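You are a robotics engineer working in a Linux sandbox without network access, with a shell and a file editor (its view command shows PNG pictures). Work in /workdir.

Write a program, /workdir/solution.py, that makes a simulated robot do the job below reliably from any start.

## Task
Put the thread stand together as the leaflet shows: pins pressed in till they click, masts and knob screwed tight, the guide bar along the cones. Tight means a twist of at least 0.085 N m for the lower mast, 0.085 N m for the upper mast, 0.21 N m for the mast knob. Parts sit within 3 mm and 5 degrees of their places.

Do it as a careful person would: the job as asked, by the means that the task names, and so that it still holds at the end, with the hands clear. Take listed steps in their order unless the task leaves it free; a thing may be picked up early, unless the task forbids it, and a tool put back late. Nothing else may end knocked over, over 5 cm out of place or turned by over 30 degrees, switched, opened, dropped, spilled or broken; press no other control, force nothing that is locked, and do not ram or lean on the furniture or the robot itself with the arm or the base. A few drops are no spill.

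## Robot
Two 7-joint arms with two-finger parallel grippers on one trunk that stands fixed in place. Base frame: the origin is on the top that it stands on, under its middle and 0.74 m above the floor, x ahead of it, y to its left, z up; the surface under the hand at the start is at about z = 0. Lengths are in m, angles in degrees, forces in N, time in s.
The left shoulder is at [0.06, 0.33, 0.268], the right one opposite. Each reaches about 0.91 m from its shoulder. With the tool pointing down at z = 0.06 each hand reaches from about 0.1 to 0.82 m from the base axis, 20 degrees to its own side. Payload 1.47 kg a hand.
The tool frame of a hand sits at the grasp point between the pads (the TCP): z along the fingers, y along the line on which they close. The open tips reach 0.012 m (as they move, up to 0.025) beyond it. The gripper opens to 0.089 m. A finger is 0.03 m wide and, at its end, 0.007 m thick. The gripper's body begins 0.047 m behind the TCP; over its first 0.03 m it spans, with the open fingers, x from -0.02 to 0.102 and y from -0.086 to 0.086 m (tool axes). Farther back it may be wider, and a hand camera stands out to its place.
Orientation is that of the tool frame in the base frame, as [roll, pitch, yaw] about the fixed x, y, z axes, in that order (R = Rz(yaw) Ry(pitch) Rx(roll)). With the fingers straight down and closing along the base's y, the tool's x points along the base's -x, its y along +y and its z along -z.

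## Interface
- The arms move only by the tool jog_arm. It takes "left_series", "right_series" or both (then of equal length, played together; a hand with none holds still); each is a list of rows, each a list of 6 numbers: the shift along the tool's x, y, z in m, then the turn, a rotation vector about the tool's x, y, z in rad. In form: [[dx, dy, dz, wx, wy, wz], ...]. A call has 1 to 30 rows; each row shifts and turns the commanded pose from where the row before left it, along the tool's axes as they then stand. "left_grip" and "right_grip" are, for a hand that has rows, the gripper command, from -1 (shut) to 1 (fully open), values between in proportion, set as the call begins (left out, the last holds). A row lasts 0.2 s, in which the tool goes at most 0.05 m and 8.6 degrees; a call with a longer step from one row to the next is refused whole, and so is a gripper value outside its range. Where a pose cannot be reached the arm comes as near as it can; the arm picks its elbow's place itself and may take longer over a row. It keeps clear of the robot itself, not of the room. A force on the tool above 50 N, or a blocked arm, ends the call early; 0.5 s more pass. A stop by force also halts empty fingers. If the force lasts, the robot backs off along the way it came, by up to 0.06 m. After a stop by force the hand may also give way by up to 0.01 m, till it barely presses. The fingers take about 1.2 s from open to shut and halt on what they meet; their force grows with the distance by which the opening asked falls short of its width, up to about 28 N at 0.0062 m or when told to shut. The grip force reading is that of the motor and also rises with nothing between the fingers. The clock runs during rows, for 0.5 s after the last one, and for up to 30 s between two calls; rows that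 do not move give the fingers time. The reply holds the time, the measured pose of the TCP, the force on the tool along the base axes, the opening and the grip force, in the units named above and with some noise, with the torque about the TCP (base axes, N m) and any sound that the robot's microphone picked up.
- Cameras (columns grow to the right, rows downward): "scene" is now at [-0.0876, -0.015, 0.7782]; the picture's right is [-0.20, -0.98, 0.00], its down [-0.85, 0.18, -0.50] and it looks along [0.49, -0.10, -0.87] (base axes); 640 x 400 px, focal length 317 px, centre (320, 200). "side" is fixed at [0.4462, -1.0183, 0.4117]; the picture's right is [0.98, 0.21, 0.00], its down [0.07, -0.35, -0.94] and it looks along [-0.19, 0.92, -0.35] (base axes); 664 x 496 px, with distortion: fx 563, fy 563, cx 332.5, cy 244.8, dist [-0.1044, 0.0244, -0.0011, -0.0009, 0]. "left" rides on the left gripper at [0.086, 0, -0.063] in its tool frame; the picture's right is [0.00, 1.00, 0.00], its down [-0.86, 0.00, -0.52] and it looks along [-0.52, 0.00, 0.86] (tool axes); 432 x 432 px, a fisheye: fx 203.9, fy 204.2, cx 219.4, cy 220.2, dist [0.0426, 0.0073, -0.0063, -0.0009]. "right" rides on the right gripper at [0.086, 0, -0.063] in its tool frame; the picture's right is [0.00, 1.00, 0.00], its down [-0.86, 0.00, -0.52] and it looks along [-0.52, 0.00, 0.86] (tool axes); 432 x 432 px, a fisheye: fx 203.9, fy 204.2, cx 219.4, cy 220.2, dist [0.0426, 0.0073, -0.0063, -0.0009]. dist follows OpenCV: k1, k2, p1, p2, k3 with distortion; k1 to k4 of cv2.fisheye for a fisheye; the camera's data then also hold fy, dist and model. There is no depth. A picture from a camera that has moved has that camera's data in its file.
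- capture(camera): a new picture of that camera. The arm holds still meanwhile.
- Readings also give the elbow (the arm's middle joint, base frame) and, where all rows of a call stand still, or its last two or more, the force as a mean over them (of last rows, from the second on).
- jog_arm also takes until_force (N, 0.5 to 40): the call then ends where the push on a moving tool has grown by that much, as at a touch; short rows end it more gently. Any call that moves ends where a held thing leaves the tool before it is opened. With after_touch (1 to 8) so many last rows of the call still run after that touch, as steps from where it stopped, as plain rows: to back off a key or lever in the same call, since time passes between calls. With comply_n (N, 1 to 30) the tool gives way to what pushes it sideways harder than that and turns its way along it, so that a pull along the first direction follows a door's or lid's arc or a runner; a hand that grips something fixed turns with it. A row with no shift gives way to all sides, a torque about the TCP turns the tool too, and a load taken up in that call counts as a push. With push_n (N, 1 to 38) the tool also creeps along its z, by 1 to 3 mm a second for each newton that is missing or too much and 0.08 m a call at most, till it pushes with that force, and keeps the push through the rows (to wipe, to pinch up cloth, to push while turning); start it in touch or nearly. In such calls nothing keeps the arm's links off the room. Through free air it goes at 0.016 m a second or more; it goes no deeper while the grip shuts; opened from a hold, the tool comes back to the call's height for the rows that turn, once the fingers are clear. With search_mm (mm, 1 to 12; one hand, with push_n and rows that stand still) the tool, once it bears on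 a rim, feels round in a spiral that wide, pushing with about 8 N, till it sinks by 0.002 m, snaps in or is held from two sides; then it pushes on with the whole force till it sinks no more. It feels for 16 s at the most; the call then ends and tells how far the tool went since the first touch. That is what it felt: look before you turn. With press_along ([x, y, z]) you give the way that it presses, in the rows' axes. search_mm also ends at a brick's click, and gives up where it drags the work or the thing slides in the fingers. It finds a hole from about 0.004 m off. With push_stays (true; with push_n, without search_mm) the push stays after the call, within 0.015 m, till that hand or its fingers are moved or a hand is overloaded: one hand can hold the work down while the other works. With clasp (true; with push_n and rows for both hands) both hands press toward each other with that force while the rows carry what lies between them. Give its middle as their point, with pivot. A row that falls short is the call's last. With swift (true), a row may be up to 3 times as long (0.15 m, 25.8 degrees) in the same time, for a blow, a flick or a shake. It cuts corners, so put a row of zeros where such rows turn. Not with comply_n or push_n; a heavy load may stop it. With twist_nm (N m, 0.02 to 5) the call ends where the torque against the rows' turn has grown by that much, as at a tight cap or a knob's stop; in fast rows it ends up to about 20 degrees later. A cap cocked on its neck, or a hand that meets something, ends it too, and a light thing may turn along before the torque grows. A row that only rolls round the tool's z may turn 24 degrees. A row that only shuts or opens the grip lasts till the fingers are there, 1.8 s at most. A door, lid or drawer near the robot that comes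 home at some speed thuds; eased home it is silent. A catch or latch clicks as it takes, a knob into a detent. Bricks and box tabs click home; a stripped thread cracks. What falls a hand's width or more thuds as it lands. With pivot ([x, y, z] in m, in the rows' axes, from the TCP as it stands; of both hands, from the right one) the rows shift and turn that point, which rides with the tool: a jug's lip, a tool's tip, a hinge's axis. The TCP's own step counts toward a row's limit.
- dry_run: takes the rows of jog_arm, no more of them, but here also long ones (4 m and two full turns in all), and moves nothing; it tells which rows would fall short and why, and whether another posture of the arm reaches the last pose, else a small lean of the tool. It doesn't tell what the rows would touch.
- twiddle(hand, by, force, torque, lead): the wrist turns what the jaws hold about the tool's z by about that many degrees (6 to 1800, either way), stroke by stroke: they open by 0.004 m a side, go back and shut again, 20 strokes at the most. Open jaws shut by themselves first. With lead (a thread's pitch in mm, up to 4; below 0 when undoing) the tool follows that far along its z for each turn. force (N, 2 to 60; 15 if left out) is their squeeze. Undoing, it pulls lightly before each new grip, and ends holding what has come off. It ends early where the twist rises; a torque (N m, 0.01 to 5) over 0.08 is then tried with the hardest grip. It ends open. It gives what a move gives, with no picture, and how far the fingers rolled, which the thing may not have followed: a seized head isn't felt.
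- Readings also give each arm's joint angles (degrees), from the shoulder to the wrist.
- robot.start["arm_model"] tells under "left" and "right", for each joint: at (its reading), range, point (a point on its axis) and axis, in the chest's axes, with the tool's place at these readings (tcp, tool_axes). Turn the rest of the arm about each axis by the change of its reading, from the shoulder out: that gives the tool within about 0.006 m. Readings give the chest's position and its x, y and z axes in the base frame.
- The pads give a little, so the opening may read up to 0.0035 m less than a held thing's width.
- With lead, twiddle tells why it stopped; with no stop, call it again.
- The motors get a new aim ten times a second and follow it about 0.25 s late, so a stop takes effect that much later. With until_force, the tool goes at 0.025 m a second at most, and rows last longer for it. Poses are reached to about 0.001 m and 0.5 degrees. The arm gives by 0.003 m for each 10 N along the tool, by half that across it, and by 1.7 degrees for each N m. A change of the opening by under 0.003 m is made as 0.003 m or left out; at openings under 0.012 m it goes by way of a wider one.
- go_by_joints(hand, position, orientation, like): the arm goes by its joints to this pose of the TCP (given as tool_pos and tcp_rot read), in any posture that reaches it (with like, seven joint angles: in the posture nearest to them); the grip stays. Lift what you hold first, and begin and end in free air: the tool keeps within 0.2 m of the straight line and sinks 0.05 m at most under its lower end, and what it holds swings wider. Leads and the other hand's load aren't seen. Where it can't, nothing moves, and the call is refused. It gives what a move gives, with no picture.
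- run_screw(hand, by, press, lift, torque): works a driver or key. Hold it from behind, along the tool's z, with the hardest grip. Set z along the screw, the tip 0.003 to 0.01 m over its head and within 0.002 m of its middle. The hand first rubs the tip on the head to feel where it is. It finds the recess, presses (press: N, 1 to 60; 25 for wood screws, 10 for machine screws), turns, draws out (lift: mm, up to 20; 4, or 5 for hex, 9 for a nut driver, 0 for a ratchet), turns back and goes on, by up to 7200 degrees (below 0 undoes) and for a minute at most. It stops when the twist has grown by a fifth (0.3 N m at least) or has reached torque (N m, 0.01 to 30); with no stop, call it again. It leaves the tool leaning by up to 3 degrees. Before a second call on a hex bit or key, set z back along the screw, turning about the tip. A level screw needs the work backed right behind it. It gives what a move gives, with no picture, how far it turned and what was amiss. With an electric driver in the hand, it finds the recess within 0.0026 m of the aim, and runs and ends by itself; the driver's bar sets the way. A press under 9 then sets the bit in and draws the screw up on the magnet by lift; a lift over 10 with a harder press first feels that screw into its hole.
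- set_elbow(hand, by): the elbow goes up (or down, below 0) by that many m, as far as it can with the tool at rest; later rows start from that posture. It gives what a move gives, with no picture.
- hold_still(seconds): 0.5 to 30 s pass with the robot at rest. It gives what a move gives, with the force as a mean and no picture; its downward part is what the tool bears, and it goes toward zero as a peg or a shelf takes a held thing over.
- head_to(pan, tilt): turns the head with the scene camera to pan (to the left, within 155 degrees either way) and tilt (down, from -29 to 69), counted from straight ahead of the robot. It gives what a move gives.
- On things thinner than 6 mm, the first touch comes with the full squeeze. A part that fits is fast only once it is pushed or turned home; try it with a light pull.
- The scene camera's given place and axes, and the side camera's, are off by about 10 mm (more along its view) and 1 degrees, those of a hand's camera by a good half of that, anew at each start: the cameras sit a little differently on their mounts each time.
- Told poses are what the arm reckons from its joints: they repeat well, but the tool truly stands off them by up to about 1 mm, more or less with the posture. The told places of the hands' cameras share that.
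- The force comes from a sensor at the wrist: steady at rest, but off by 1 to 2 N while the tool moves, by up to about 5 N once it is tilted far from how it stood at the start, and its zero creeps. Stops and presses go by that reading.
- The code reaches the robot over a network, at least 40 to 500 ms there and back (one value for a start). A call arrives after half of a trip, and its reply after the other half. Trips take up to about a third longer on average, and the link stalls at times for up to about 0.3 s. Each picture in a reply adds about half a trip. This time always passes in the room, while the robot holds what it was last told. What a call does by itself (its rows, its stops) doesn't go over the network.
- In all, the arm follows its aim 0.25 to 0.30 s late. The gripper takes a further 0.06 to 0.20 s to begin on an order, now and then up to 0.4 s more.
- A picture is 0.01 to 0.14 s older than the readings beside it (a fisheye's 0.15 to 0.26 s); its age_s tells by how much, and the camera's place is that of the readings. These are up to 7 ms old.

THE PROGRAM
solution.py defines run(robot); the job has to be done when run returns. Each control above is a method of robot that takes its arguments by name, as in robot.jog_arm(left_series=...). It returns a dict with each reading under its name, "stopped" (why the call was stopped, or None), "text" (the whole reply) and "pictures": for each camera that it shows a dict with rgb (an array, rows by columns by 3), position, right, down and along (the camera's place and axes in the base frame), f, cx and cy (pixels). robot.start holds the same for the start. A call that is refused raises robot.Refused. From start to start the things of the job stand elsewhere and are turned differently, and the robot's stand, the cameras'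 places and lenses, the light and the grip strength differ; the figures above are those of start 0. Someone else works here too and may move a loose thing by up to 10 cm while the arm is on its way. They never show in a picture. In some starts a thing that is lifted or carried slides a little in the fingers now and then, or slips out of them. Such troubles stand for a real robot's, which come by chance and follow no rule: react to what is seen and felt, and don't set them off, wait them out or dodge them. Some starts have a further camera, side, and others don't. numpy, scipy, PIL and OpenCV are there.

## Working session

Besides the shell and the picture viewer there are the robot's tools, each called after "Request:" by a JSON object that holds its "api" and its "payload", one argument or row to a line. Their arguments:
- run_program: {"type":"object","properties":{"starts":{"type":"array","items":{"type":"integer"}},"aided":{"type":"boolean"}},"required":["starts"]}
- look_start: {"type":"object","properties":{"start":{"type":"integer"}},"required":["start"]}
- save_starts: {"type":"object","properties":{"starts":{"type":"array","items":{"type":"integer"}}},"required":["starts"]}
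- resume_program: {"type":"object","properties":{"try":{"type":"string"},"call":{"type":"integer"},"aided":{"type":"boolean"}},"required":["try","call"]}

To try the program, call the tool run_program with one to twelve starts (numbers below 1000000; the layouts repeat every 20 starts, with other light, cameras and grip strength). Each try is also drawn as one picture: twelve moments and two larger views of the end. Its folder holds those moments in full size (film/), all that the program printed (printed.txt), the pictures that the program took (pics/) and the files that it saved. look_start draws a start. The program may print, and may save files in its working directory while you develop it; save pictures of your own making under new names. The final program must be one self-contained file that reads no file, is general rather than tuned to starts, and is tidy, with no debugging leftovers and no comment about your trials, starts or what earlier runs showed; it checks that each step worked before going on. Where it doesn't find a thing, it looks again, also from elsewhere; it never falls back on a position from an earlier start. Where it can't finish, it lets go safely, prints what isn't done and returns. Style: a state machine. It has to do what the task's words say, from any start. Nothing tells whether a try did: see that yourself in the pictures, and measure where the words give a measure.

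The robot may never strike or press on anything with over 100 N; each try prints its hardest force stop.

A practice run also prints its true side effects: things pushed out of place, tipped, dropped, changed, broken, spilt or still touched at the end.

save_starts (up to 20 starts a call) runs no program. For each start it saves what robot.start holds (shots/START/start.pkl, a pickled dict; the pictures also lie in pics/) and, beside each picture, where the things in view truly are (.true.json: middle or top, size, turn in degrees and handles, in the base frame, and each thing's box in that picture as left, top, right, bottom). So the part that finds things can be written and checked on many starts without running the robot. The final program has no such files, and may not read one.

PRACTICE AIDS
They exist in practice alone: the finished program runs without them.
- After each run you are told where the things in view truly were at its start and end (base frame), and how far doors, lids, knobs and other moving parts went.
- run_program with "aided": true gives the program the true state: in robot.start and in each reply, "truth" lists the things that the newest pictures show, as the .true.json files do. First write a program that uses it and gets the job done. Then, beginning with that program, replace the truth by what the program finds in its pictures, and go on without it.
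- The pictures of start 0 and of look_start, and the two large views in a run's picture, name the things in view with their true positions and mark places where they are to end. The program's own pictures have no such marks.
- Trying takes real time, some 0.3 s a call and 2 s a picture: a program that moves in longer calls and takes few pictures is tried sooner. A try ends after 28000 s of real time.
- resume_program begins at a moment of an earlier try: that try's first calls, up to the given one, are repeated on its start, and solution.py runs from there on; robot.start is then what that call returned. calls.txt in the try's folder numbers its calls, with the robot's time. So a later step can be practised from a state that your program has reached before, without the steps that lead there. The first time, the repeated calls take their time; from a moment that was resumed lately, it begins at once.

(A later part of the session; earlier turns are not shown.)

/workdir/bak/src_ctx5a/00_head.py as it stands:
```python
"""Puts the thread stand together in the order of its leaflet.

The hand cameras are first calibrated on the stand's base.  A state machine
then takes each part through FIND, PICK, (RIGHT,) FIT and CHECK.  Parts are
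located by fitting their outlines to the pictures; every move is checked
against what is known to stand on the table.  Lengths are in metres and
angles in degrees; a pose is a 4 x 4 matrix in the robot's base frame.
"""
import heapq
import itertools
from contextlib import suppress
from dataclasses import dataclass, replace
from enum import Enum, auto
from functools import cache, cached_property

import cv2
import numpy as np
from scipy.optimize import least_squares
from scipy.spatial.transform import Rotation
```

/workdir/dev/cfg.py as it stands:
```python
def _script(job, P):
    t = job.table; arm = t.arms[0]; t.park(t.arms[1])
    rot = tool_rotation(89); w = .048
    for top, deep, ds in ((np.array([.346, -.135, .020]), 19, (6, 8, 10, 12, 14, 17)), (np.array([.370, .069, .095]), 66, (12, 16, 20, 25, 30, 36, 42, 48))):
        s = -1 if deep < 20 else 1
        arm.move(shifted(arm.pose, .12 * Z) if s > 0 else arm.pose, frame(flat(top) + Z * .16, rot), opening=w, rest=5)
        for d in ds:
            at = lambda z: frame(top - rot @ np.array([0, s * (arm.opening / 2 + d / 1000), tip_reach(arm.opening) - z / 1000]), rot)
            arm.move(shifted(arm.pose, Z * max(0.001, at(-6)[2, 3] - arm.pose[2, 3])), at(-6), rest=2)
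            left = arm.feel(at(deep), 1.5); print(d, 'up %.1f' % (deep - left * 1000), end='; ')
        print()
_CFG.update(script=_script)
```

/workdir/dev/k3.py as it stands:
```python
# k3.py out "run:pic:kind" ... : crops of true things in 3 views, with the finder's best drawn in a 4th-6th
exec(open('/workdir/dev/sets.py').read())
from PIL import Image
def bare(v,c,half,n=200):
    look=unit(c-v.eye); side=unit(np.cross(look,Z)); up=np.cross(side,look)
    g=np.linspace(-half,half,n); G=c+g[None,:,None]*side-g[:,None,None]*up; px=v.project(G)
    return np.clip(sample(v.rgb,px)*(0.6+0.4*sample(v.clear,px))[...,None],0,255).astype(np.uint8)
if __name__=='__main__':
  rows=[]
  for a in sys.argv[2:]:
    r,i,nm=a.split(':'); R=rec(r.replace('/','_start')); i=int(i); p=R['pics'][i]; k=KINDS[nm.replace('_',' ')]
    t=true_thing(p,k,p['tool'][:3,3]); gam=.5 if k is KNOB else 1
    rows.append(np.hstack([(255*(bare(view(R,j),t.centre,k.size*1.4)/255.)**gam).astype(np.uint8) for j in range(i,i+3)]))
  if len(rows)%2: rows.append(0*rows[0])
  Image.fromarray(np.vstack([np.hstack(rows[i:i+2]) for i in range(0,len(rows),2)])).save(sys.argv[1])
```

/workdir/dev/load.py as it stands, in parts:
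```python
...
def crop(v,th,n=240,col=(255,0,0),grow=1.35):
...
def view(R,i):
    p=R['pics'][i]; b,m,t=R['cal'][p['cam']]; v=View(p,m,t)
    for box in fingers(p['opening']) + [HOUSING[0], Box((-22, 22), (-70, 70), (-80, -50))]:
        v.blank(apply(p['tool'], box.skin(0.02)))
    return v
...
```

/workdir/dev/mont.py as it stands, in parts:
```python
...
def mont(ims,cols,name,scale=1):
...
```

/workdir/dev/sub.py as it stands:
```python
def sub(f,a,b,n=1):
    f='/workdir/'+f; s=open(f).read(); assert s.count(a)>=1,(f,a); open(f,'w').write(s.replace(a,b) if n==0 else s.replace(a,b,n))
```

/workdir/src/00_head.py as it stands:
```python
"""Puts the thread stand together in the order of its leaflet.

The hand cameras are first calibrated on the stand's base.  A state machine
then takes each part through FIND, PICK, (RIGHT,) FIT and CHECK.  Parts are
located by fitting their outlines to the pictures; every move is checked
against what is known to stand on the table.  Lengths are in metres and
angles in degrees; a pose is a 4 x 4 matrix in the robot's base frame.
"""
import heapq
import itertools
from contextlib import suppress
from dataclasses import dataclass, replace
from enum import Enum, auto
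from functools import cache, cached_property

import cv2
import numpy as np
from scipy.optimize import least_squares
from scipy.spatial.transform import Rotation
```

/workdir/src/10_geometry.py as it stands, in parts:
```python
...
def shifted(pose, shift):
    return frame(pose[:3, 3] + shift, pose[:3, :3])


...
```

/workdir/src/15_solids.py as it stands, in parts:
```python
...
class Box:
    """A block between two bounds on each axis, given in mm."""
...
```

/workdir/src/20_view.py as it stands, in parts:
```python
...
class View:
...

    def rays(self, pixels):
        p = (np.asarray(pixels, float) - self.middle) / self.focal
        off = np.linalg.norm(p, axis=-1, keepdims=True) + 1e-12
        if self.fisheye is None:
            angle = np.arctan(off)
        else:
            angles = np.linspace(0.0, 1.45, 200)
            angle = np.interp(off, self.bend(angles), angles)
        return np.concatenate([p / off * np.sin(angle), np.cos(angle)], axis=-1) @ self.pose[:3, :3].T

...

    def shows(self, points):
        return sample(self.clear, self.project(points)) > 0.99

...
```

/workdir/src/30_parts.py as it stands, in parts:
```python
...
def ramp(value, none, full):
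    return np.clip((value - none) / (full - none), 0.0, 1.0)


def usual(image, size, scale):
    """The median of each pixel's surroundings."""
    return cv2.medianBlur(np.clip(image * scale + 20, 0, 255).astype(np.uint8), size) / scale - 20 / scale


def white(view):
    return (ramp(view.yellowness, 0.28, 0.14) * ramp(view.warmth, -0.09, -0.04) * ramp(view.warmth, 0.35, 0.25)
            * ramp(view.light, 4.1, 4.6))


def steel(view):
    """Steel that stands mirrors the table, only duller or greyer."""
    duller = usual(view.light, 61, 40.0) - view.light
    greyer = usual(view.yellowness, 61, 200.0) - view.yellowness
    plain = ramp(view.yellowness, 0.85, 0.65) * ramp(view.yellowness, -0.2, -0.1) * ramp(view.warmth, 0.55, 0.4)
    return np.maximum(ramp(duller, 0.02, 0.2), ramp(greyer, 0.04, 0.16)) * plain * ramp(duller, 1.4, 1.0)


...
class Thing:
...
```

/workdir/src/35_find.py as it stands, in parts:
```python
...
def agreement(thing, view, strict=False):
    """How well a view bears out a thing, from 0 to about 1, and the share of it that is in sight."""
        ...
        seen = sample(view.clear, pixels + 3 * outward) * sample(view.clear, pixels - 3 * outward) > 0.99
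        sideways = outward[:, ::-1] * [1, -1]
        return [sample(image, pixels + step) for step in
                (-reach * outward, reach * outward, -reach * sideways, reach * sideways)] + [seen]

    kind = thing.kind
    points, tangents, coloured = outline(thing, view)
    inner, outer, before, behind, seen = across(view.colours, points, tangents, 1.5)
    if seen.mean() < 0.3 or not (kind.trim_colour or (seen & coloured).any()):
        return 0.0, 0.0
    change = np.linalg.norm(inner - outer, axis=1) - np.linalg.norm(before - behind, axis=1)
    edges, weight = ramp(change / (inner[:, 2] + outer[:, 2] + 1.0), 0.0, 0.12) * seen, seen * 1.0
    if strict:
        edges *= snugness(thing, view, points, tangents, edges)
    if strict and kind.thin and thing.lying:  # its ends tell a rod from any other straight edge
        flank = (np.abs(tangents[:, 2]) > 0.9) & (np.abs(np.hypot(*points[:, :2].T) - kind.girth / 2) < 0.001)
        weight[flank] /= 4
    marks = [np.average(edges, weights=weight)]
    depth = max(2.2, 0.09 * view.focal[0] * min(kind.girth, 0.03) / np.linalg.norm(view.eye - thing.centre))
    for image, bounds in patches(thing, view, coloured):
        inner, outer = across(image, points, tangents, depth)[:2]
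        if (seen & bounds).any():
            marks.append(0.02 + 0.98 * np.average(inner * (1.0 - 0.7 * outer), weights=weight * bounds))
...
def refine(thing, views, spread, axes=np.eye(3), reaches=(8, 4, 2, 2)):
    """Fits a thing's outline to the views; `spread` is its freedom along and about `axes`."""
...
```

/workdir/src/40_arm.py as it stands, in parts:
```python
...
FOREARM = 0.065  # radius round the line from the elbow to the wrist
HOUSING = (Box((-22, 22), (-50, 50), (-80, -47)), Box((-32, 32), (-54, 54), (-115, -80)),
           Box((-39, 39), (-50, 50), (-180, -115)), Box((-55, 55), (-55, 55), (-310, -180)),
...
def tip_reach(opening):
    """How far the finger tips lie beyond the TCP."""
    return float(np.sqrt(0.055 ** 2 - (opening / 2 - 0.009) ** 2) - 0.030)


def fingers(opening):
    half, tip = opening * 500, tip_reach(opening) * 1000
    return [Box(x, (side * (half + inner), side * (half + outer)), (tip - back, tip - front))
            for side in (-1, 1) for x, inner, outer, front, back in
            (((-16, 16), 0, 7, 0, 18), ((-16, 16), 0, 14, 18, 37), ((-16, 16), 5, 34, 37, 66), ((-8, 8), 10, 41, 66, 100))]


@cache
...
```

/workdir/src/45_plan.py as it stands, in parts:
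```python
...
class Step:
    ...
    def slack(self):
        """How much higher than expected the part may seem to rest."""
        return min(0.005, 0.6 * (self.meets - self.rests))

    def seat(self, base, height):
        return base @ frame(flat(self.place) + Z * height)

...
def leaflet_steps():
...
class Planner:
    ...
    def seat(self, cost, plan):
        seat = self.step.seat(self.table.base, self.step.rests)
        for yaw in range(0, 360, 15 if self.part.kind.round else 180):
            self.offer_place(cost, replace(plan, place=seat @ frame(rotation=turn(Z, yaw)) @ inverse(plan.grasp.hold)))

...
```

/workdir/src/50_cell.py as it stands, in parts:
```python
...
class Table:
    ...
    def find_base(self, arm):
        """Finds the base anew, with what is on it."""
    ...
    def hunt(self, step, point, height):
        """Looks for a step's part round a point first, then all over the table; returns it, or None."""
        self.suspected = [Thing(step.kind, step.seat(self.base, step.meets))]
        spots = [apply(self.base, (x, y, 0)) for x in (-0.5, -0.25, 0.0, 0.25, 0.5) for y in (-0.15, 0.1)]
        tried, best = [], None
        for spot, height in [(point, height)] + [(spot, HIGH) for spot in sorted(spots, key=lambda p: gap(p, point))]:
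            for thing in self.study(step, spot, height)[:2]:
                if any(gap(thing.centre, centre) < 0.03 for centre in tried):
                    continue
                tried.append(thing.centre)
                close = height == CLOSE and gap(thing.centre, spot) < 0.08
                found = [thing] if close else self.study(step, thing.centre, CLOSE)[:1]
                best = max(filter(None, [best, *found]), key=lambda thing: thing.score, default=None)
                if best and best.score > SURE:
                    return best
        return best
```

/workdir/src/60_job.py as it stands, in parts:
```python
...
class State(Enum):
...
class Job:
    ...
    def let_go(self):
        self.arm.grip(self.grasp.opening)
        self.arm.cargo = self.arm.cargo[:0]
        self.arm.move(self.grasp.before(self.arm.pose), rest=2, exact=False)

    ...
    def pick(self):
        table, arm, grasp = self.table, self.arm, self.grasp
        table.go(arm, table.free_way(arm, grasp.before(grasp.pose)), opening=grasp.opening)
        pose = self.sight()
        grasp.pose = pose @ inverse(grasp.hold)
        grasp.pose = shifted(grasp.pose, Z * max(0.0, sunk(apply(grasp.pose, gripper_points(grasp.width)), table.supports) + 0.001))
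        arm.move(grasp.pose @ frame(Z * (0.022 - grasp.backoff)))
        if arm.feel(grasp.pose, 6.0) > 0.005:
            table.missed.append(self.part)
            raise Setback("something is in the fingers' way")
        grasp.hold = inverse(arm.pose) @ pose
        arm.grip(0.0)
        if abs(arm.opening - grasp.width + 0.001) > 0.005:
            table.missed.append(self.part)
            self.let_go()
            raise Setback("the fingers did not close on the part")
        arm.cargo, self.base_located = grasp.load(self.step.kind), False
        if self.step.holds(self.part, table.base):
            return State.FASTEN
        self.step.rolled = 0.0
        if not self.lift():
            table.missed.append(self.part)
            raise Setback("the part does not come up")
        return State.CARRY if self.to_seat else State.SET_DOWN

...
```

Request:
{"api": "run_program", "payload": {
  "starts": [27],
  "aided": true
}}

```text
start 27: the program ran to its end; ended at 75 s after 33 calls; force stops 0; side effects: none; picture: runs/022_start27/film.png
truly, at the start (base frame, m): thread stand base middle [0.271, -0.134, 0.017], turned -91.0 degrees; cone holder middle [0.123, 0.245, 0.018], turned -77.0 degrees; quilting thread cone middle [0.463, -0.429, 0.05], turned 124.0 degrees; cone holder middle [0.323, 0.212, 0.026], turned -176.0 degrees; quilting thread cone middle [0.396, -0.521, 0.058], turned 148.0 degrees; cone holder middle [0.246, 0.045, 0.026], turned 1.0 degrees; quilting thread cone middle [0.452, -0.246, 0.022], turned 176.0 degrees; stand pincushion middle [0.312, 0.039, 0.027], turned -82.0 degrees; guide bar middle [0.213, -0.423, 0.022], turned -91.0 degrees; cone pin middle [0.372, 0.199, 0.053], turned -91.0 degrees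; cone pin middle [0.371, 0.134, 0.053], turned -91.0 degrees; cone pin middle [0.37, 0.069, 0.053], turned -91.0 degrees; lower mast middle [0.284, -0.339, 0.067], turned -91.0 degrees; upper mast middle [0.281, -0.509, 0.06], turned -91.0 degrees; mast knob middle [0.258, -0.453, 0.019], turned -77.0 degrees; thread stand leaflet middle [0.583, -0.157, 0.133], turned -91.0 degrees
truly, at the end (base frame, m): thread stand base middle [0.271, -0.134, 0.017], turned -91.0 degrees; cone holder middle [0.123, 0.245, 0.018], turned -77.0 degrees; quilting thread cone middle [0.463, -0.429, 0.05], turned 124.0 degrees; cone holder middle [0.323, 0.212, 0.026], turned -176.0 degrees; quilting thread cone middle [0.396, -0.521, 0.058], turned 148.0 degrees; cone holder middle [0.246, 0.045, 0.026], turned 1.0 degrees; quilting thread cone middle [0.452, -0.246, 0.022], turned 176.0 degrees; stand pincushion middle [0.312, 0.039, 0.027], turned -82.0 degrees; guide bar middle [0.213, -0.423, 0.022], turned -91.0 degrees; cone pin middle [0.372, 0.199, 0.053], turned -91.0 degrees; cone pin middle [0.371, 0.134, 0.053], turned -91.0 degrees; cone pin middle [0.37, 0.069, 0.053], turned -91.0 degrees; lower mast middle [0.284, -0.339, 0.067], turned -91.0 degrees; upper mast middle [0.281, -0.509, 0.06], turned -91.0 degrees; mast knob middle [0.258, -0.453, 0.019], turned -77.0 degrees; pin board middle [0.301, 0.135, 0.011], turned -91.0 degrees
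6 up 1.1; 8 up 7.1; 10 up 7.4; 12 up 7.6; 14 up 17.9; 17 up 18.2; 
12 up 7.1; 16 up 7.8; 20 up 54.1; 25 up 48.4; 30 up 54.5; 36 up 59.1; 42 up 63.2; 48 up 65.9; 
sim 75 real 96 cpu 0
```

```bash
cd /workdir; python3 - <<'E'
exec(open('dev/sub.py').read())
s=open('src/40_arm.py').read()
a=s.index('def fingers('); b=s.index('@cache')
s=s[:a]+'''def fingers(opening):
    half, tip = opening * 500, tip_reach(opening) * 1000
    return [Box((-x, x), (side * (half + inner), side * (half + outer)), (tip - back, tip - front))
            for side in (-1, 1) for x, inner, outer, front, back in FINGER]


'''+s[b:]
s=s.replace('HOUSING = (','FINGER = ((16, 0, 7, 0, 6), (16, 0, 15, 6, 44), (16, 5, 28, 44, 54), (16, 5, 38, 54, 66), (8, 10, 43, 61, 100))\nHOUSING = (',1)
open('src/40_arm.py','w').write(s)
E
cat > /tmp/q.py <<'E'
exec(open('/workdir/dev/k3.py').read().split("if __name")[0])
steps={s.name:s for s in leaflet_steps()}; T=[]
for run in ['015_start0','015_start10']:
    R=rec(run)
    for i,p in enumerate(R['pics']):
        if p['state']=='carry' and steps[p['step']].kind.thin:
            k=steps[p['step']].kind; e=Thing(k,p['tool']@p['hold']); v=view(R,i)
            A=np.array([agreement(Thing(k,shifted(e.pose,p['tool'][:3,2]*s)),v) for s in np.arange(-.004,.04,.004)])
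            print(k.name,(100*A[:,0]).astype(int),'seen %.2f'%A[1,1]); T.append(crop(v,e,200,grow=.9))
mont(T,5,'/tmp/a.png')
E
python3 /tmp/q.py
```

```text
pin [0 0 0 0 0 0 0 0 0 0 6] seen 0.00
pin [0 0 0 0 0 0 0 0 0 7 6] seen 0.00
pin [0 0 0 0 0 0 0 0 0 8 9] seen 0.00
pin [0 0 0 0 0 0 0 0 0 7 7] seen 0.00
lower mast [ 0  0 16 16 16 17 15 16 15 16 17] seen 0.00
pin [ 0  0  0  0  0  0  0  0  0  9 11] seen 0.00
pin [ 0  0  0  0  0  0  0  0  0  5 12] seen 0.00
pin [ 0  0  0  0  0  0  0  0  0  6 12] seen 0.00
lower mast [ 0 61 36 33 31 29 26 25 25 24 25] seen 0.34
upper mast [ 0  0  0 47 43 39 37 37 32 30 26] seen 0.00
```

View /tmp/a.png

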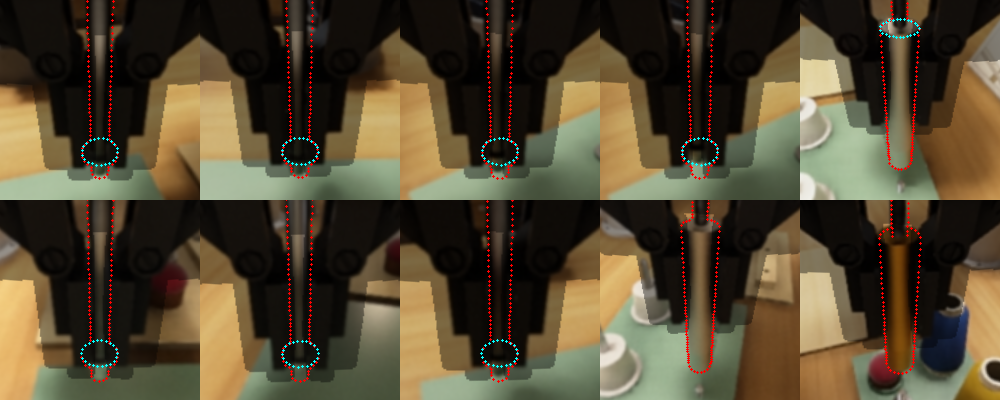

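```bash
cd /workdir && python3 - <<'E'
exec(open('dev/sub.py').read())
sub('src/35_find.py','if seen.mean() < 0.3 or not','if seen.mean() < (0.3 if strict else 0.08) or not')
sub('src/35_find.py','if strict and kind.thin and thing.lying:  #','if kind.thin:  #')
E
python3 /tmp/q.py; export OMP_NUM_THREADS=1; (python3 dev/surv.py 019/22 019/27 019/29 019/31 015/0 > /tmp/o1.txt & python3 dev/surv.py 019/34 019/38 019/24 019/28 015/10 > /tmp/o2.txt; wait); cat /tmp/o1.txt /tmp/o2.txt | awk '{print $1,$4,$9,$10,$12}'
cat > dev/e2.py <<'E'
exec(open('/workdir/dev/k3.py').read().split("if __name")[0])
import collections
D=collections.defaultdict(list); steps={s.name:s for s in leaflet_steps()}
for run in ['015_start0','015_start10']+['019_start%d'%r for r in (22,27,29,31,34,38,24,28)]:
    R=rec(run)
    for i,p in enumerate(R['pics']):
        if p['state'] in('pick','check') and steps[p['step']].kind.thin:
            st=steps[p['step']]; k=st.kind; q={'pick':lambda:p['part'],'carry':lambda:p['tool']@p['hold'],'check':lambda:st.seat(p.get('base',R['base']),st.home)}[p['state']]()
            s=refine(Thing(k,q),[view(R,i)],[.003,.003,.001,0,0,0],reaches=(5,3,2)); D[p['state'],k.name.split()[-1] if 'cone' in k.name else k.name].append(round(100*s.score))
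for k in sorted(D): print(k,sorted(D[k])[:9])
E
python3 dev/e2.py
```

```text
pin [0 0 0 5 5 4 3 6 5 6 5] seen 0.00
pin [0 0 0 3 3 2 2 4 7 7 6] seen 0.00
pin [ 0  0  0  3  4  5  4  6  9  9 10] seen 0.00
pin [0 0 0 2 3 5 3 5 4 8 8] seen 0.00
lower mast [10 12 20 18 18 19 16 16 15 16 18] seen 0.26
pin [ 0  0  0  4  3  3  3  6  7 10 13] seen 0.00
pin [ 0  0  0  3  1  2  2  5  8  5 13] seen 0.00
pin [0 0 0 4 5 5 4 5 4 6 8] seen 0.00
lower mast [43 52 31 27 25 24 20 19 19 19 20] seen 0.34
upper mast [96 69 32 35 33 28 28 29 25 24 22] seen 0.22
019/22 pin:71,58,57 guid:87,x54 uppe:65 lowe:65
019/27 pin:65,61,54 guid:83,x50 uppe:58 lowe:54
019/29 pin:67,66,60 guid:80,x51 uppe:74 lowe:68
019/31 pin:69,67,57 guid:84,x54 uppe:67 lowe:65
015/0 pin:64,64,60 guid:95,x63 uppe:66 lowe:69
019/34 pin:72,70,66 guid:89,x57 uppe:45 lowe:67
019/38 pin:72,67,62 guid:94,x61 uppe:71 lowe:67
019/24 pin:68,66,66 guid:78,x51 uppe:60 lowe:57
019/28 pin:54,53 guid:71,x49 uppe:68 lowe:46
015/10 pin:68,66,65 guid:88,x54 uppe:70 lowe:72
('check', 'lower mast') [59, 65]
('check', 'upper mast') [64]
('pick', 'lower mast') [40, 41, 45, 51, 52, 54, 57, 62, 64]
('pick', 'pin') [65, 68, 70, 76, 79, 80, 83, 83, 84]
('pick', 'upper mast') [61, 77, 82, 83, 86, 87, 90, 92]
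```

```bash
cd /workdir && python3 - <<'E'
exec(open('dev/sub.py').read())
s=open('src/30_parts.py').read()
a=s.index('def usual('); b=s.index('def white(')
s=s[:a]+s[b:]
import re
s=re.sub(r'usual\(view\.',r'view.usual(view.',s)
s=s.replace('''    return np.maximum(ramp(duller, 0.02, 0.2), ramp(greyer, 0.04, 0.16)) * plain * ramp(duller, 1.4, 1.0)
''','''    over_base = ramp(view.usual(view.warmth, 81, 100.0), -0.02, -0.07) * ramp(view.warmth, -0.06, 0.0)
    return np.max([ramp(duller, 0.02, 0.2), ramp(greyer, 0.04, 0.16), over_base], axis=0) * plain * ramp(duller, 1.7, 1.2)
''')
open('src/30_parts.py','w').write(s)
s=open('src/20_view.py').read()
a=s.index('    def rays('); b=s.index('    def shows(')
s=s[:a]+'''    def usual(self, image, size, scale):
        """The median of each pixel's surroundings, leaving out what is hidden."""
        nearest = distance_transform_edt(self.clear == 0, return_distances=False, return_indices=True)
        return (cv2.medianBlur(np.clip(image[tuple(nearest)] * scale + 20, 0, 255).astype(np.uint8), size) - 20.0) / scale

'''+s[b:]
open('src/20_view.py','w').write(s)
sub('src/00_head.py','from scipy.optimize','from scipy.ndimage import distance_transform_edt\nfrom scipy.optimize')
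E
grep -n "rays(\|on_level" src/*.py; python3 /tmp/q.py; python3 dev/e2.py; export OMP_NUM_THREADS=1; (python3 dev/surv.py 019/22 019/27 019/29 019/31 015/0 > /tmp/o1.txt & python3 dev/surv.py 019/34 019/38 019/24 019/28 015/10 > /tmp/o2.txt; wait); cat /tmp/o1.txt /tmp/o2.txt | awk '{print $1,$3,$4,$11,$12}'
```

```text
pin [0 0 0 3 2 2 2 5 5 6 5] seen 0.00
pin [0 0 0 2 2 2 2 4 7 8 6] seen 0.00
pin [ 0  0  0  2  3  4  4  6  9 10 13] seen 0.00
pin [ 0  0  0  2  2  4  4  5  4  8 10] seen 0.00
lower mast [19 22 22 21 21 21 18 16 16 17 18] seen 0.26
pin [ 0  0  0  5  3  3  3  6  7 11 14] seen 0.00
pin [ 0  0  0  3  1  2  2  6  8  6 14] seen 0.00
pin [ 0  0  0  3  4  4  4  5  4  7 11] seen 0.00
lower mast [51 62 33 28 25 23 21 20 21 20 21] seen 0.34
upper mast [96 69 32 35 33 28 28 29 25 24 22] seen 0.22
('check', 'lower mast') [60, 64]
('check', 'upper mast') [64]
('pick', 'lower mast') [41, 41, 46, 52, 52, 53, 56, 61, 63]
('pick', 'pin') [65, 69, 69, 76, 79, 80, 81, 83, 84]
('pick', 'upper mast') [61, 77, 82, 83, 86, 87, 90, 92]
019/22 pinc:79 pin:71,58,57 knob:67 lowe:65
019/27 pinc:77 pin:65,61,54 knob:83 lowe:54
019/29 pinc:84 pin:67,66,60 knob:59,x33 lowe:68
019/31 pinc:80 pin:69,67,56 knob:78 lowe:66
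015/0 pinc:83 pin:64,64,60 knob:67 lowe:69
019/34 pinc:86 pin:72,70,66 knob:86 lowe:67
019/38 pinc:78 pin:72,67,62 knob:69 lowe:67
019/24 pinc:84 pin:68,66,66 knob:49 lowe:57
019/28 pinc:69 pin:54,53 knob:75 lowe:46
015/10 pinc:83 pin:68,66,65 knob:80 lowe:72
```

```bash
cd /workdir && grep -c "real drop" runs/018_*/log.txt | grep -v ":0"; python3 - <<'E'
exec(open('dev/sub.py').read())
sub('src/50_cell.py','''        self.suspected = [Thing(step.kind, step.seat(self.base, step.meets))]
''','')
sub('src/60_job.py','''            self.let_go()
        return State.FIND

    def review''','''            self.let_go()
        self.table.suspected = [Thing(self.step.kind, self.step.seat(self.table.base, self.step.meets))]
        if self.failed_in in (State.FASTEN, State.CHECK):
            self.table.find_base(arm)
        return State.FIND

    def review''')
sub('src/45_plan.py','''        """How much higher than expected the part may seem to rest."""
        return min(0.005, 0.6 * (self.meets - self.rests))''','''        """How much higher than expected the part may seem to rest; a mast can slide in the fingers unseen."""
        return 0.04 if self.kind.thin else min(0.005, 0.6 * (self.meets - self.rests))''')
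E
echo "_CFG.update(limit=2200)" > dev/cfg.py; dev/build.sh dev/spy.py
```

```text
1931 solution.py
```

Request:
{"api": "run_program", "payload": {
  "starts": [0,1,2,3,4,5,7,8,11,15,17,19],
  "aided": true
}}

```text
start 0: the program ran to its end; ended at 2217 s after 822 calls; force stops 2, the hardest at 50 N; side effects: none; picture: runs/023_start0/film.png
truly, at the start (base frame, m): thread stand base middle [0.253, -0.08, 0.017], turned -97.0 degrees; cone holder middle [0.216, 0.298, 0.026], turned 168.0 degrees; quilting thread cone middle [0.348, -0.398, 0.058], turned 82.0 degrees; cone holder middle [0.311, 0.224, 0.026], turned -171.0 degrees; quilting thread cone middle [0.428, -0.514, 0.022], turned 87.0 degrees; cone holder middle [0.389, 0.052, 0.023], turned -25.0 degrees; quilting thread cone middle [0.424, -0.206, 0.022], turned -34.0 degrees; stand pincushion middle [0.254, 0.099, 0.027], turned -133.0 degrees; guide bar middle [0.166, -0.361, 0.022], turned -97.0 degrees; cone pin middle [0.387, 0.242, 0.053], turned -97.0 degrees; cone pin middle [0.379, 0.177, 0.053], turned -97.0 degrees; cone pin middle [0.371, 0.113, 0.053], turned -97.0 degrees; lower mast middle [0.245, -0.285, 0.067], turned -97.0 degrees; upper mast middle [0.225, -0.454, 0.06], turned -97.0 degrees; mast knob middle [0.233, -0.339, 0.019], turned 171.0 degrees; thread stand leaflet middle [0.56, -0.139, 0.133], turned -94.0 degrees
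truly, at the end (base frame, m): thread stand base middle [0.253, -0.08, 0.017], turned -97.0 degrees; cone holder middle [0.209, -0.16, 0.041], turned 148.0 degrees; quilting thread cone middle [0.227, 0.008, 0.076], turned 168.0 degrees; cone holder middle [0.219, -0.076, 0.041], turned 138.0 degrees; quilting thread cone middle [0.121, -0.004, 0.022], turned -138.0 degrees; cone holder middle [0.228, 0.009, 0.041], turned -19.0 degrees; quilting thread cone middle [0.424, -0.206, 0.022], turned -34.0 degrees; stand pincushion middle [0.283, -0.166, 0.039], turned -143.0 degrees; guide bar middle [0.166, -0.361, 0.022], turned -97.0 degrees; cone pin middle [0.208, -0.16, 0.051], turned -102.0 degrees; cone pin middle [0.228, 0.009, 0.051], turned -132.0 degrees; cone pin middle [0.218, -0.075, 0.051], turned -131.0 degrees; lower mast middle [0.297, -0.085, 0.079], turned -56.0 degrees; upper mast middle [0.225, -0.454, 0.06], turned -97.0 degrees; mast knob middle [0.233, -0.339, 0.019], turned 171.0 degrees; cone board middle [0.253, -0.372, 0.011], turned -97.0 degrees
Not done: yellow cone, blue cone, upper mast, guide bar, knob (the right arm fell short)
sim 2217 real 6244 cpu 400 red cone/pick: part is not where it was; yellow cone/carry: the right arm fell short

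start 1: the simulator could not run this start; take another

start 2: the program ran to its end; ended at 1368 s after 379 calls; force stops 0; side effects: none; picture: runs/023_start2/film.png
truly, at the start (base frame, m): thread stand base middle [0.314, -0.101, 0.017], turned -83.0 degrees; cone holder middle [0.103, 0.239, 0.018], turned 77.0 degrees; quilting thread cone middle [0.494, -0.362, 0.058], turned 35.0 degrees; cone holder middle [0.254, 0.177, 0.026], turned -82.0 degrees; quilting thread cone middle [0.494, -0.492, 0.058], turned -40.0 degrees; cone holder middle [0.253, 0.101, 0.026], turned -82.0 degrees; quilting thread cone middle [0.492, -0.157, 0.022], turned -8.0 degrees; stand pincushion middle [0.346, 0.09, 0.027], turned -20.0 degrees; guide bar middle [0.296, -0.395, 0.022], turned -83.0 degrees; cone pin middle [0.373, 0.26, 0.053], turned -82.0 degrees; cone pin middle [0.382, 0.195, 0.053], turned -82.0 degrees; cone pin middle [0.392, 0.131, 0.053], turned -82.0 degrees; lower mast middle [0.356, -0.302, 0.067], turned -83.0 degrees; upper mast middle [0.376, -0.471, 0.06], turned -83.0 degrees; mast knob middle [0.38, -0.514, 0.019], turned -83.0 degrees; cone board middle [0.384, -0.384, 0.011], turned -83.0 degrees
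truly, at the end (base frame, m): thread stand base middle [0.314, -0.101, 0.017], turned -83.0 degrees; cone holder middle [0.29, -0.189, 0.041], turned 165.0 degrees; quilting thread cone middle [0.268, -0.021, 0.076], turned 99.0 degrees; cone holder middle [0.279, -0.105, 0.041], turned -104.0 degrees; quilting thread cone middle [0.279, -0.106, 0.076], turned 31.0 degrees; cone holder middle [0.269, -0.021, 0.041], turned -90.0 degrees; quilting thread cone middle [0.291, -0.188, 0.076], turned -16.0 degrees; stand pincushion middle [0.363, -0.177, 0.039], turned -43.0 degrees; guide bar middle [0.359, -0.094, 0.209], turned 96.0 degrees; cone pin middle [0.29, -0.189, 0.051], turned -135.0 degrees; cone pin middle [0.279, -0.105, 0.051], turned -122.0 degrees; cone pin middle [0.269, -0.02, 0.051], turned -101.0 degrees; lower mast middle [0.359, -0.095, 0.079], turned -50.0 degrees; upper mast middle [0.359, -0.095, 0.172], turned -32.0 degrees; mast knob middle [0.359, -0.095, 0.224], turned -41.0 degrees; cone board middle [0.383, -0.385, 0.011], turned -83.0 degrees
The thread stand is together.
sim 1368 real 5193 cpu 216 upper mast/locate: the base is not in sight

start 3: the program ran to its end; ended at 1409 s after 455 calls; force stops 1, the hardest at 83 N; side effects: none; picture: runs/023_start3/film.png
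truly, at the start (base frame, m): thread stand base middle [0.284, -0.106, 0.017], turned -96.0 degrees; cone holder middle [0.181, 0.331, 0.018], turned -97.0 degrees; quilting thread cone middle [0.451, -0.453, 0.05], turned -7.0 degrees; cone holder middle [0.275, 0.167, 0.026], turned -96.0 degrees; quilting thread cone middle [0.434, -0.592, 0.022], turned -135.0 degrees; cone holder middle [0.347, 0.18, 0.026], turned 57.0 degrees; quilting thread cone middle [0.378, -0.38, 0.058], turned -130.0 degrees; stand pincushion middle [0.315, 0.09, 0.027], turned 0.0 degrees; guide bar middle [0.203, -0.389, 0.022], turned -96.0 degrees; cone pin middle [0.41, 0.219, 0.053], turned -96.0 degrees; cone pin middle [0.404, 0.154, 0.053], turned -96.0 degrees; cone pin middle [0.398, 0.089, 0.053], turned -96.0 degrees; lower mast middle [0.281, -0.311, 0.067], turned -96.0 degrees; upper mast middle [0.265, -0.48, 0.06], turned -96.0 degrees; mast knob middle [0.262, -0.373, 0.019], turned 25.0 degrees; pin board middle [0.334, 0.161, 0.011], turned -96.0 degrees
truly, at the end (base frame, m): thread stand base middle [0.284, -0.106, 0.017], turned -96.0 degrees; cone holder middle [0.24, -0.187, 0.041], turned -87.0 degrees; quilting thread cone middle [0.257, -0.02, 0.076], turned 64.0 degrees; cone holder middle [0.257, -0.018, 0.041], turned -116.0 degrees; quilting thread cone middle [0.25, -0.101, 0.076], turned -17.0 degrees; cone holder middle [0.249, -0.102, 0.041], turned 23.0 degrees; quilting thread cone middle [0.241, -0.187, 0.076], turned -76.0 degrees; stand pincushion middle [0.315, -0.191, 0.039], turned -41.0 degrees; guide bar middle [0.328, -0.109, 0.209], turned 83.0 degrees; cone pin middle [0.241, -0.187, 0.051], turned -114.0 degrees; cone pin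 middle [0.249, -0.102, 0.051], turned -129.0 degrees; cone pin middle [0.257, -0.018, 0.051], turned -115.0 degrees; lower mast middle [0.328, -0.11, 0.079], turned -71.0 degrees; upper mast middle [0.328, -0.11, 0.172], turned -27.0 degrees; mast knob middle [0.328, -0.11, 0.224], turned 81.0 degrees; cone board middle [0.291, -0.397, 0.011], turned -96.0 degrees
The thread stand is together.
sim 1409 real 5163 cpu 267 red cone/pick: part is not where it was

start 4: the program ran to its end; ended at 1596 s after 492 calls; force stops 0; side effects: none; picture: runs/023_start4/film.png
truly, at the start (base frame, m): thread stand base middle [0.257, -0.081, 0.017], turned -86.0 degrees; cone holder middle [0.197, 0.315, 0.022], turned 12.0 degrees; quilting thread cone middle [0.507, -0.361, 0.022], turned -100.0 degrees; cone holder middle [0.222, 0.189, 0.026], turned -80.0 degrees; quilting thread cone middle [0.368, -0.473, 0.058], turned -48.0 degrees; cone holder middle [0.224, 0.113, 0.026], turned -80.0 degrees; quilting thread cone middle [0.341, -0.37, 0.058], turned -45.0 degrees; stand pincushion middle [0.286, 0.181, 0.027], turned 91.0 degrees; guide bar middle [0.223, -0.374, 0.022], turned -86.0 degrees; cone pin middle [0.338, 0.276, 0.053], turned -80.0 degrees; cone pin middle [0.35, 0.212, 0.053], turned -80.0 degrees; cone pin middle [0.362, 0.148, 0.053], turned -80.0 degrees; lower mast middle [0.287, -0.284, 0.067], turned -86.0 degrees; upper mast middle [0.298, -0.454, 0.06], turned -86.0 degrees; mast knob middle [0.301, -0.514, 0.014], turned -148.0 degrees; thread stand leaflet middle [0.538, -0.03, 0.133], turned -87.0 degrees
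truly, at the end (base frame, m): thread stand base middle [0.257, -0.081, 0.017], turned -86.0 degrees; cone holder middle [0.228, -0.168, 0.041], turned 1.0 degrees; quilting thread cone middle [0.217, 0.002, 0.076], turned 24.0 degrees; cone holder middle [0.223, -0.083, 0.041], turned -110.0 degrees; quilting thread cone middle [0.223, -0.082, 0.076], turned 28.0 degrees; cone holder middle [0.217, 0.002, 0.041], turned -89.0 degrees; quilting thread cone middle [0.229, -0.168, 0.076], turned 10.0 degrees; stand pincushion middle [0.303, -0.16, 0.039], turned 111.0 degrees; guide bar middle [0.302, -0.078, 0.209], turned 95.0 degrees; cone pin middle [0.228, -0.168, 0.051], turned -137.0 degrees; cone pin middle [0.222, -0.083, 0.051], turned -122.0 degrees; cone pin middle [0.217, 0.002, 0.051], turned -108.0 degrees; lower mast middle [0.302, -0.078, 0.079], turned -51.0 degrees; upper mast middle [0.302, -0.078, 0.172], turned -8.0 degrees; mast knob middle [0.302, -0.078, 0.224], turned 12.0 degrees; cone board middle [0.31, -0.368, 0.011], turned -86.0 degrees
The thread stand is together.
sim 1596 real 5802 cpu 278 pincushion/carry: DROP; pincushion/carry:  part is not in the hand; upper mast/fasten:  thread does not tighten

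start 5: the program did not end by itself; ended at 95 s after 63 calls; force stops 0; side effects: none; picture: runs/023_start5/film.png
truly, at the start (base frame, m): thread stand base middle [0.293, -0.127, 0.017], turned -87.0 degrees; cone holder middle [0.094, 0.215, 0.018], turned -134.0 degrees; quilting thread cone middle [0.404, -0.418, 0.058], turned -114.0 degrees; cone holder middle [0.242, 0.14, 0.026], turned -87.0 degrees; quilting thread cone middle [0.541, -0.577, 0.022], turned 46.0 degrees; cone holder middle [0.397, 0.03, 0.024], turned -84.0 degrees; quilting thread cone middle [0.506, -0.404, 0.05], turned -123.0 degrees; stand pincushion middle [0.29, 0.212, 0.027], turned -175.0 degrees; guide bar middle [0.257, -0.42, 0.022], turned -87.0 degrees; cone pin middle [0.368, 0.213, 0.053], turned -87.0 degrees; cone pin middle [0.371, 0.148, 0.053], turned -87.0 degrees; cone pin middle [0.375, 0.083, 0.053], turned -87.0 degrees; lower mast middle [0.322, -0.331, 0.067], turned -87.0 degrees; upper mast middle [0.332, -0.501, 0.06], turned -87.0 degrees; mast knob middle [0.302, -0.428, 0.019], turned -169.0 degrees; thread stand leaflet middle [0.594, -0.105, 0.133], turned -89.0 degrees
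truly, at the end (base frame, m): thread stand base middle [0.293, -0.127, 0.017], turned -87.0 degrees; cone holder middle [0.094, 0.215, 0.018], turned -134.0 degrees; quilting thread cone middle [0.404, -0.418, 0.058], turned -114.0 degrees; cone holder middle [0.242, 0.14, 0.026], turned -87.0 degrees; quilting thread cone middle [0.541, -0.577, 0.022], turned 46.0 degrees; cone holder middle [0.397, 0.03, 0.024], turned -84.0 degrees; quilting thread cone middle [0.506, -0.404, 0.05], turned -123.0 degrees; stand pincushion middle [0.29, 0.212, 0.027], turned -175.0 degrees; guide bar middle [0.257, -0.42, 0.022], turned -87.0 degrees; cone pin middle [0.368, 0.213, 0.053], turned -87.0 degrees; cone pin middle [0.371, 0.148, 0.053], turned -87.0 degrees; cone pin middle [0.375, 0.083, 0.053], turned -87.0 degrees; lower mast middle [0.322, -0.331, 0.067], turned -87.0 degrees; upper mast middle [0.332, -0.501, 0.06], turned -87.0 degrees; mast knob middle [0.302, -0.428, 0.019], turned -169.0 degrees; pin board middle [0.302, 0.144, 0.011], turned -87.0 degrees

start 7: the program ran to its end; ended at 1914 s after 589 calls; force stops 1, the hardest at 50 N; side effects: none; picture: runs/023_start7/film.png
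truly, at the start (base frame, m): thread stand base middle [0.271, -0.134, 0.017], turned -91.0 degrees; cone holder middle [0.123, 0.245, 0.018], turned -77.0 degrees; quilting thread cone middle [0.463, -0.429, 0.05], turned 124.0 degrees; cone holder middle [0.323, 0.212, 0.026], turned -176.0 degrees; quilting thread cone middle [0.396, -0.521, 0.058], turned 148.0 degrees; cone holder middle [0.246, 0.045, 0.026], turned 1.0 degrees; quilting thread cone middle [0.452, -0.246, 0.022], turned 176.0 degrees; stand pincushion middle [0.312, 0.039, 0.027], turned -82.0 degrees; guide bar middle [0.213, -0.423, 0.022], turned -91.0 degrees; cone pin middle [0.372, 0.199, 0.053], turned -91.0 degrees; cone pin middle [0.371, 0.134, 0.053], turned -91.0 degrees; cone pin middle [0.37, 0.069, 0.053], turned -91.0 degrees; lower mast middle [0.284, -0.339, 0.067], turned -91.0 degrees; upper mast middle [0.281, -0.509, 0.06], turned -91.0 degrees; mast knob middle [0.258, -0.453, 0.019], turned -77.0 degrees; cone board middle [0.301, -0.425, 0.011], turned -91.0 degrees
truly, at the end (base frame, m): thread stand base middle [0.271, -0.134, 0.017], turned -91.0 degrees; cone holder middle [0.234, -0.219, 0.041], turned -2.0 degrees; quilting thread cone middle [0.239, -0.049, 0.076], turned -164.0 degrees; cone holder middle [0.236, -0.134, 0.041], turned 137.0 degrees; quilting thread cone middle [0.238, -0.133, 0.076], turned -138.0 degrees; cone holder middle [0.238, -0.049, 0.041], turned 0.0 degrees; quilting thread cone middle [0.233, -0.22, 0.076], turned 139.0 degrees; stand pincushion middle [0.31, -0.217, 0.039], turned -95.0 degrees; guide bar middle [0.316, -0.136, 0.209], turned 90.0 degrees; cone pin middle [0.234, -0.219, 0.051], turned -123.0 degrees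; cone pin middle [0.236, -0.134, 0.051], turned -124.0 degrees; cone pin middle [0.238, -0.049, 0.051], turned -123.0 degrees; lower mast middle [0.316, -0.135, 0.079], turned -59.0 degrees; upper mast middle [0.316, -0.135, 0.172], turned -19.0 degrees; mast knob middle [0.316, -0.135, 0.224], turned -21.0 degrees; cone board middle [0.3, -0.425, 0.011], turned -91.0 degrees
The thread stand is together.
sim 1914 real 6206 cpu 344 right pin/fasten: the pin did not click; knob/pick: part is not where it was

start 8: the program ran to its end; ended at 894 s after 411 calls; force stops 1, the hardest at 50 N; side effects: stand holder0 on the floor; picture: runs/023_start8/film.png
truly, at the start (base frame, m): thread stand base middle [0.279, -0.146, 0.017], turned -56.0 degrees; cone holder middle [-0.076, 0.08, 0.018], turned 149.0 degrees; quilting thread cone middle [0.641, -0.251, 0.022], turned -66.0 degrees; cone holder middle [0.098, 0.057, 0.026], turned -56.0 degrees; quilting thread cone middle [0.649, -0.489, 0.022], turned 25.0 degrees; cone holder middle [0.131, -0.012, 0.026], turned -56.0 degrees; quilting thread cone middle [0.486, -0.245, 0.058], turned -56.0 degrees; stand pincushion middle [0.18, 0.034, 0.027], turned -97.0 degrees; guide bar middle [0.399, -0.416, 0.022], turned -56.0 degrees; cone pin middle [0.169, 0.184, 0.053], turned -56.0 degrees; cone pin middle [0.206, 0.13, 0.053], turned -56.0 degrees; cone pin middle [0.242, 0.077, 0.053], turned -56.0 degrees; lower mast middle [0.409, -0.306, 0.067], turned -56.0 degrees; upper mast middle [0.505, -0.447, 0.06], turned -56.0 degrees; mast knob middle [0.455, -0.377, 0.019], turned -56.0 degrees; thread stand leaflet middle [0.499, 0.03, 0.133], turned -59.0 degrees
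truly, at the end (base frame, m): thread stand base middle [0.279, -0.146, 0.017], turned -56.0 degrees; cone holder middle [-0.212, 0.326, -0.721], turned -26.0 degrees; quilting thread cone middle [0.641, -0.251, 0.022], turned -66.0 degrees; cone holder middle [0.25, -0.166, 0.041], turned -97.0 degrees; quilting thread cone middle [0.649, -0.489, 0.022], turned 25.0 degrees; cone holder middle [0.203, -0.095, 0.041], turned -69.0 degrees; quilting thread cone middle [0.486, -0.245, 0.058], turned -56.0 degrees; stand pincushion middle [0.18, 0.035, 0.027], turned -97.0 degrees; guide bar middle [0.399, -0.416, 0.022], turned -56.0 degrees; cone pin middle [0.3, -0.237, 0.051], turned -19.0 degrees; cone pin middle [0.251, -0.166, 0.051], turned -65.0 degrees; cone pin middle [0.203, -0.095, 0.051], turned -68.0 degrees; lower mast middle [0.409, -0.306, 0.067], turned -56.0 degrees; upper mast middle [0.505, -0.447, 0.06], turned -56.0 degrees; mast knob middle [0.455, -0.377, 0.019], turned -56.0 degrees
Not done: right holder, pincushion, lower mast, red cone, yellow cone, blue cone, upper mast, guide bar, knob (no holder is to be seen)
sim 894 real 3546 cpu 317 right holder/set_down: the left arm fell short

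start 11: the program ran to its end; ended at 1460 s after 465 calls; force stops 0; side effects: none; picture: runs/023_start11/film.png
truly, at the start (base frame, m): thread stand base middle [0.279, -0.027, 0.017], turned -82.0 degrees; cone holder middle [0.214, 0.397, 0.018], turned 39.0 degrees; quilting thread cone middle [0.466, -0.279, 0.058], turned -165.0 degrees; cone holder middle [0.282, 0.188, 0.026], turned 47.0 degrees; quilting thread cone middle [0.486, -0.393, 0.058], turned -51.0 degrees; cone holder middle [0.205, 0.159, 0.026], turned -82.0 degrees; quilting thread cone middle [0.466, -0.112, 0.022], turned 8.0 degrees; stand pincushion middle [0.254, 0.322, 0.027], turned -166.0 degrees; guide bar middle [0.269, -0.322, 0.022], turned -82.0 degrees; cone pin middle [0.325, 0.318, 0.053], turned -82.0 degrees; cone pin middle [0.335, 0.253, 0.053], turned -82.0 degrees; cone pin middle [0.344, 0.189, 0.053], turned -82.0 degrees; lower mast middle [0.326, -0.228, 0.067], turned -82.0 degrees; upper mast middle [0.35, -0.396, 0.06], turned -82.0 degrees; mast knob middle [0.336, -0.312, 0.019], turned -82.0 degrees; thread stand leaflet middle [0.576, 0.003, 0.133], turned -80.0 degrees
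truly, at the end (base frame, m): thread stand base middle [0.28, -0.027, 0.017], turned -82.0 degrees; cone holder middle [0.257, -0.117, 0.041], turned -29.0 degrees; quilting thread cone middle [0.233, 0.052, 0.076], turned -110.0 degrees; cone holder middle [0.232, 0.051, 0.041], turned 31.0 degrees; quilting thread cone middle [0.244, -0.034, 0.076], turned 15.0 degrees; cone holder middle [0.244, -0.033, 0.041], turned -103.0 degrees; quilting thread cone middle [0.258, -0.116, 0.076], turned -17.0 degrees; stand pincushion middle [0.331, -0.102, 0.039], turned -146.0 degrees; guide bar middle [0.324, -0.021, 0.209], turned -81.0 degrees; cone pin middle [0.257, -0.116, 0.051], turned -147.0 degrees; cone pin middle [0.245, -0.032, 0.051], turned -135.0 degrees; cone pin middle [0.233, 0.052, 0.051], turned -114.0 degrees; lower mast middle [0.324, -0.021, 0.079], turned -69.0 degrees; upper mast middle [0.324, -0.021, 0.172], turned -11.0 degrees; mast knob middle [0.324, -0.021, 0.224], turned -59.0 degrees; cone board middle [0.356, -0.309, 0.011], turned -82.0 degrees
The thread stand is together.
sim 1460 real 5412 cpu 263 pincushion/pick: part is not where it was

start 15: the program ran to its end; ended at 1619 s after 459 calls; force stops 1, the hardest at 50 N; side effects: none; picture: runs/023_start15/film.png
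truly, at the start (base frame, m): thread stand base middle [0.29, -0.187, 0.017], turned -81.0 degrees; cone holder middle [0.159, 0.228, 0.018], turned 83.0 degrees; quilting thread cone middle [0.45, -0.455, 0.058], turned -81.0 degrees; cone holder middle [0.245, 0.149, 0.026], turned -83.0 degrees; quilting thread cone middle [0.489, -0.654, 0.022], turned 1.0 degrees; cone holder middle [0.295, 0.03, 0.026], turned -61.0 degrees; quilting thread cone middle [0.435, -0.364, 0.058], turned -81.0 degrees; stand pincushion middle [0.387, 0.165, 0.023], turned -120.0 degrees; guide bar middle [0.284, -0.482, 0.022], turned -81.0 degrees; cone pin middle [0.33, 0.159, 0.053], turned -81.0 degrees; cone pin middle [0.341, 0.095, 0.053], turned -81.0 degrees; cone pin middle [0.351, 0.031, 0.053], turned -81.0 degrees; lower mast middle [0.34, -0.387, 0.067], turned -81.0 degrees; upper mast middle [0.367, -0.554, 0.06], turned -81.0 degrees; mast knob middle [0.332, -0.465, 0.019], turned -148.0 degrees; cone board middle [0.371, -0.468, 0.011], turned -81.0 degrees
truly, at the end (base frame, m): thread stand base middle [0.29, -0.187, 0.017], turned -81.0 degrees; cone holder middle [0.27, -0.277, 0.041], turned 132.0 degrees; quilting thread cone middle [0.243, -0.111, 0.076], turned -12.0 degrees; cone holder middle [0.256, -0.192, 0.041], turned -122.0 degrees; quilting thread cone middle [0.257, -0.192, 0.076], turned -99.0 degrees; cone holder middle [0.242, -0.109, 0.041], turned -57.0 degrees; quilting thread cone middle [0.269, -0.276, 0.076], turned -65.0 degrees; stand pincushion middle [0.343, -0.26, 0.039], turned -156.0 degrees; guide bar middle [0.334, -0.179, 0.209], turned -138.0 degrees; cone pin middle [0.269, -0.276, 0.051], turned -130.0 degrees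; cone pin middle [0.255, -0.192, 0.051], turned -101.0 degrees; cone pin middle [0.242, -0.108, 0.051], turned -106.0 degrees; lower mast middle [0.334, -0.179, 0.079], turned -39.0 degrees; upper mast middle [0.334, -0.179, 0.172], turned -26.0 degrees; mast knob middle [0.334, -0.179, 0.224], turned -120.0 degrees; cone board middle [0.371, -0.468, 0.011], turned -81.0 degrees
The thread stand is together.
sim 1619 real 5890 cpu 254 yellow cone/carry: DROP; upper mast/fasten:  thread does not tighten; upper mast/fasten:  thread does not tighten

start 17: the simulator could not run this start; take another

start 19: the program did not end by itself; ended at 307 s after 122 calls; force stops 0; side effects: none; picture: runs/023_start19/film.png
truly, at the start (base frame, m): thread stand base middle [0.226, -0.087, 0.017], turned -78.0 degrees; cone holder middle [-0.004, 0.192, 0.018], turned 63.0 degrees; quilting thread cone middle [0.382, -0.302, 0.058], turned -2.0 degrees; cone holder middle [0.186, 0.257, 0.026], turned 106.0 degrees; quilting thread cone middle [0.452, -0.436, 0.058], turned -145.0 degrees; cone holder middle [0.138, 0.093, 0.026], turned -78.0 degrees; quilting thread cone middle [0.387, -0.219, 0.058], turned -171.0 degrees; stand pincushion middle [0.324, 0.168, 0.023], turned -118.0 degrees; guide bar middle [0.236, -0.382, 0.022], turned -78.0 degrees; cone pin middle [0.247, 0.26, 0.053], turned -78.0 degrees; cone pin middle [0.261, 0.197, 0.053], turned -78.0 degrees; cone pin middle [0.275, 0.133, 0.053], turned -78.0 degrees; lower mast middle [0.286, -0.284, 0.067], turned -78.0 degrees; upper mast middle [0.322, -0.45, 0.06], turned -78.0 degrees; mast knob middle [0.302, -0.528, 0.011], turned 90.0 degrees; thread stand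 leaflet middle [0.544, -0.141, 0.133], turned -73.0 degrees
truly, at the end (base frame, m): thread stand base middle [0.226, -0.087, 0.017], turned -78.0 degrees; cone holder middle [-0.004, 0.192, 0.018], turned 63.0 degrees; quilting thread cone middle [0.382, -0.302, 0.058], turned -2.0 degrees; cone holder middle [0.186, 0.257, 0.026], turned 106.0 degrees; quilting thread cone middle [0.452, -0.436, 0.058], turned -145.0 degrees; cone holder middle [0.138, 0.093, 0.026], turned -78.0 degrees; quilting thread cone middle [0.387, -0.219, 0.058], turned -171.0 degrees; stand pincushion middle [0.324, 0.168, 0.023], turned -118.0 degrees; guide bar middle [0.236, -0.382, 0.022], turned -78.0 degrees; cone pin middle [0.247, 0.26, 0.053], turned -78.0 degrees; cone pin middle [0.174, -0.012, 0.051], turned -110.0 degrees; cone pin middle [0.141, -0.118, 0.018], turned -47.0 degrees; lower mast middle [0.286, -0.284, 0.067], turned -78.0 degrees; upper mast middle [0.322, -0.45, 0.06], turned -78.0 degrees; mast knob middle [0.302, -0.528, 0.011], turned 90.0 degrees; pin board middle [0.193, 0.182, 0.011], turned -78.0 degrees
```

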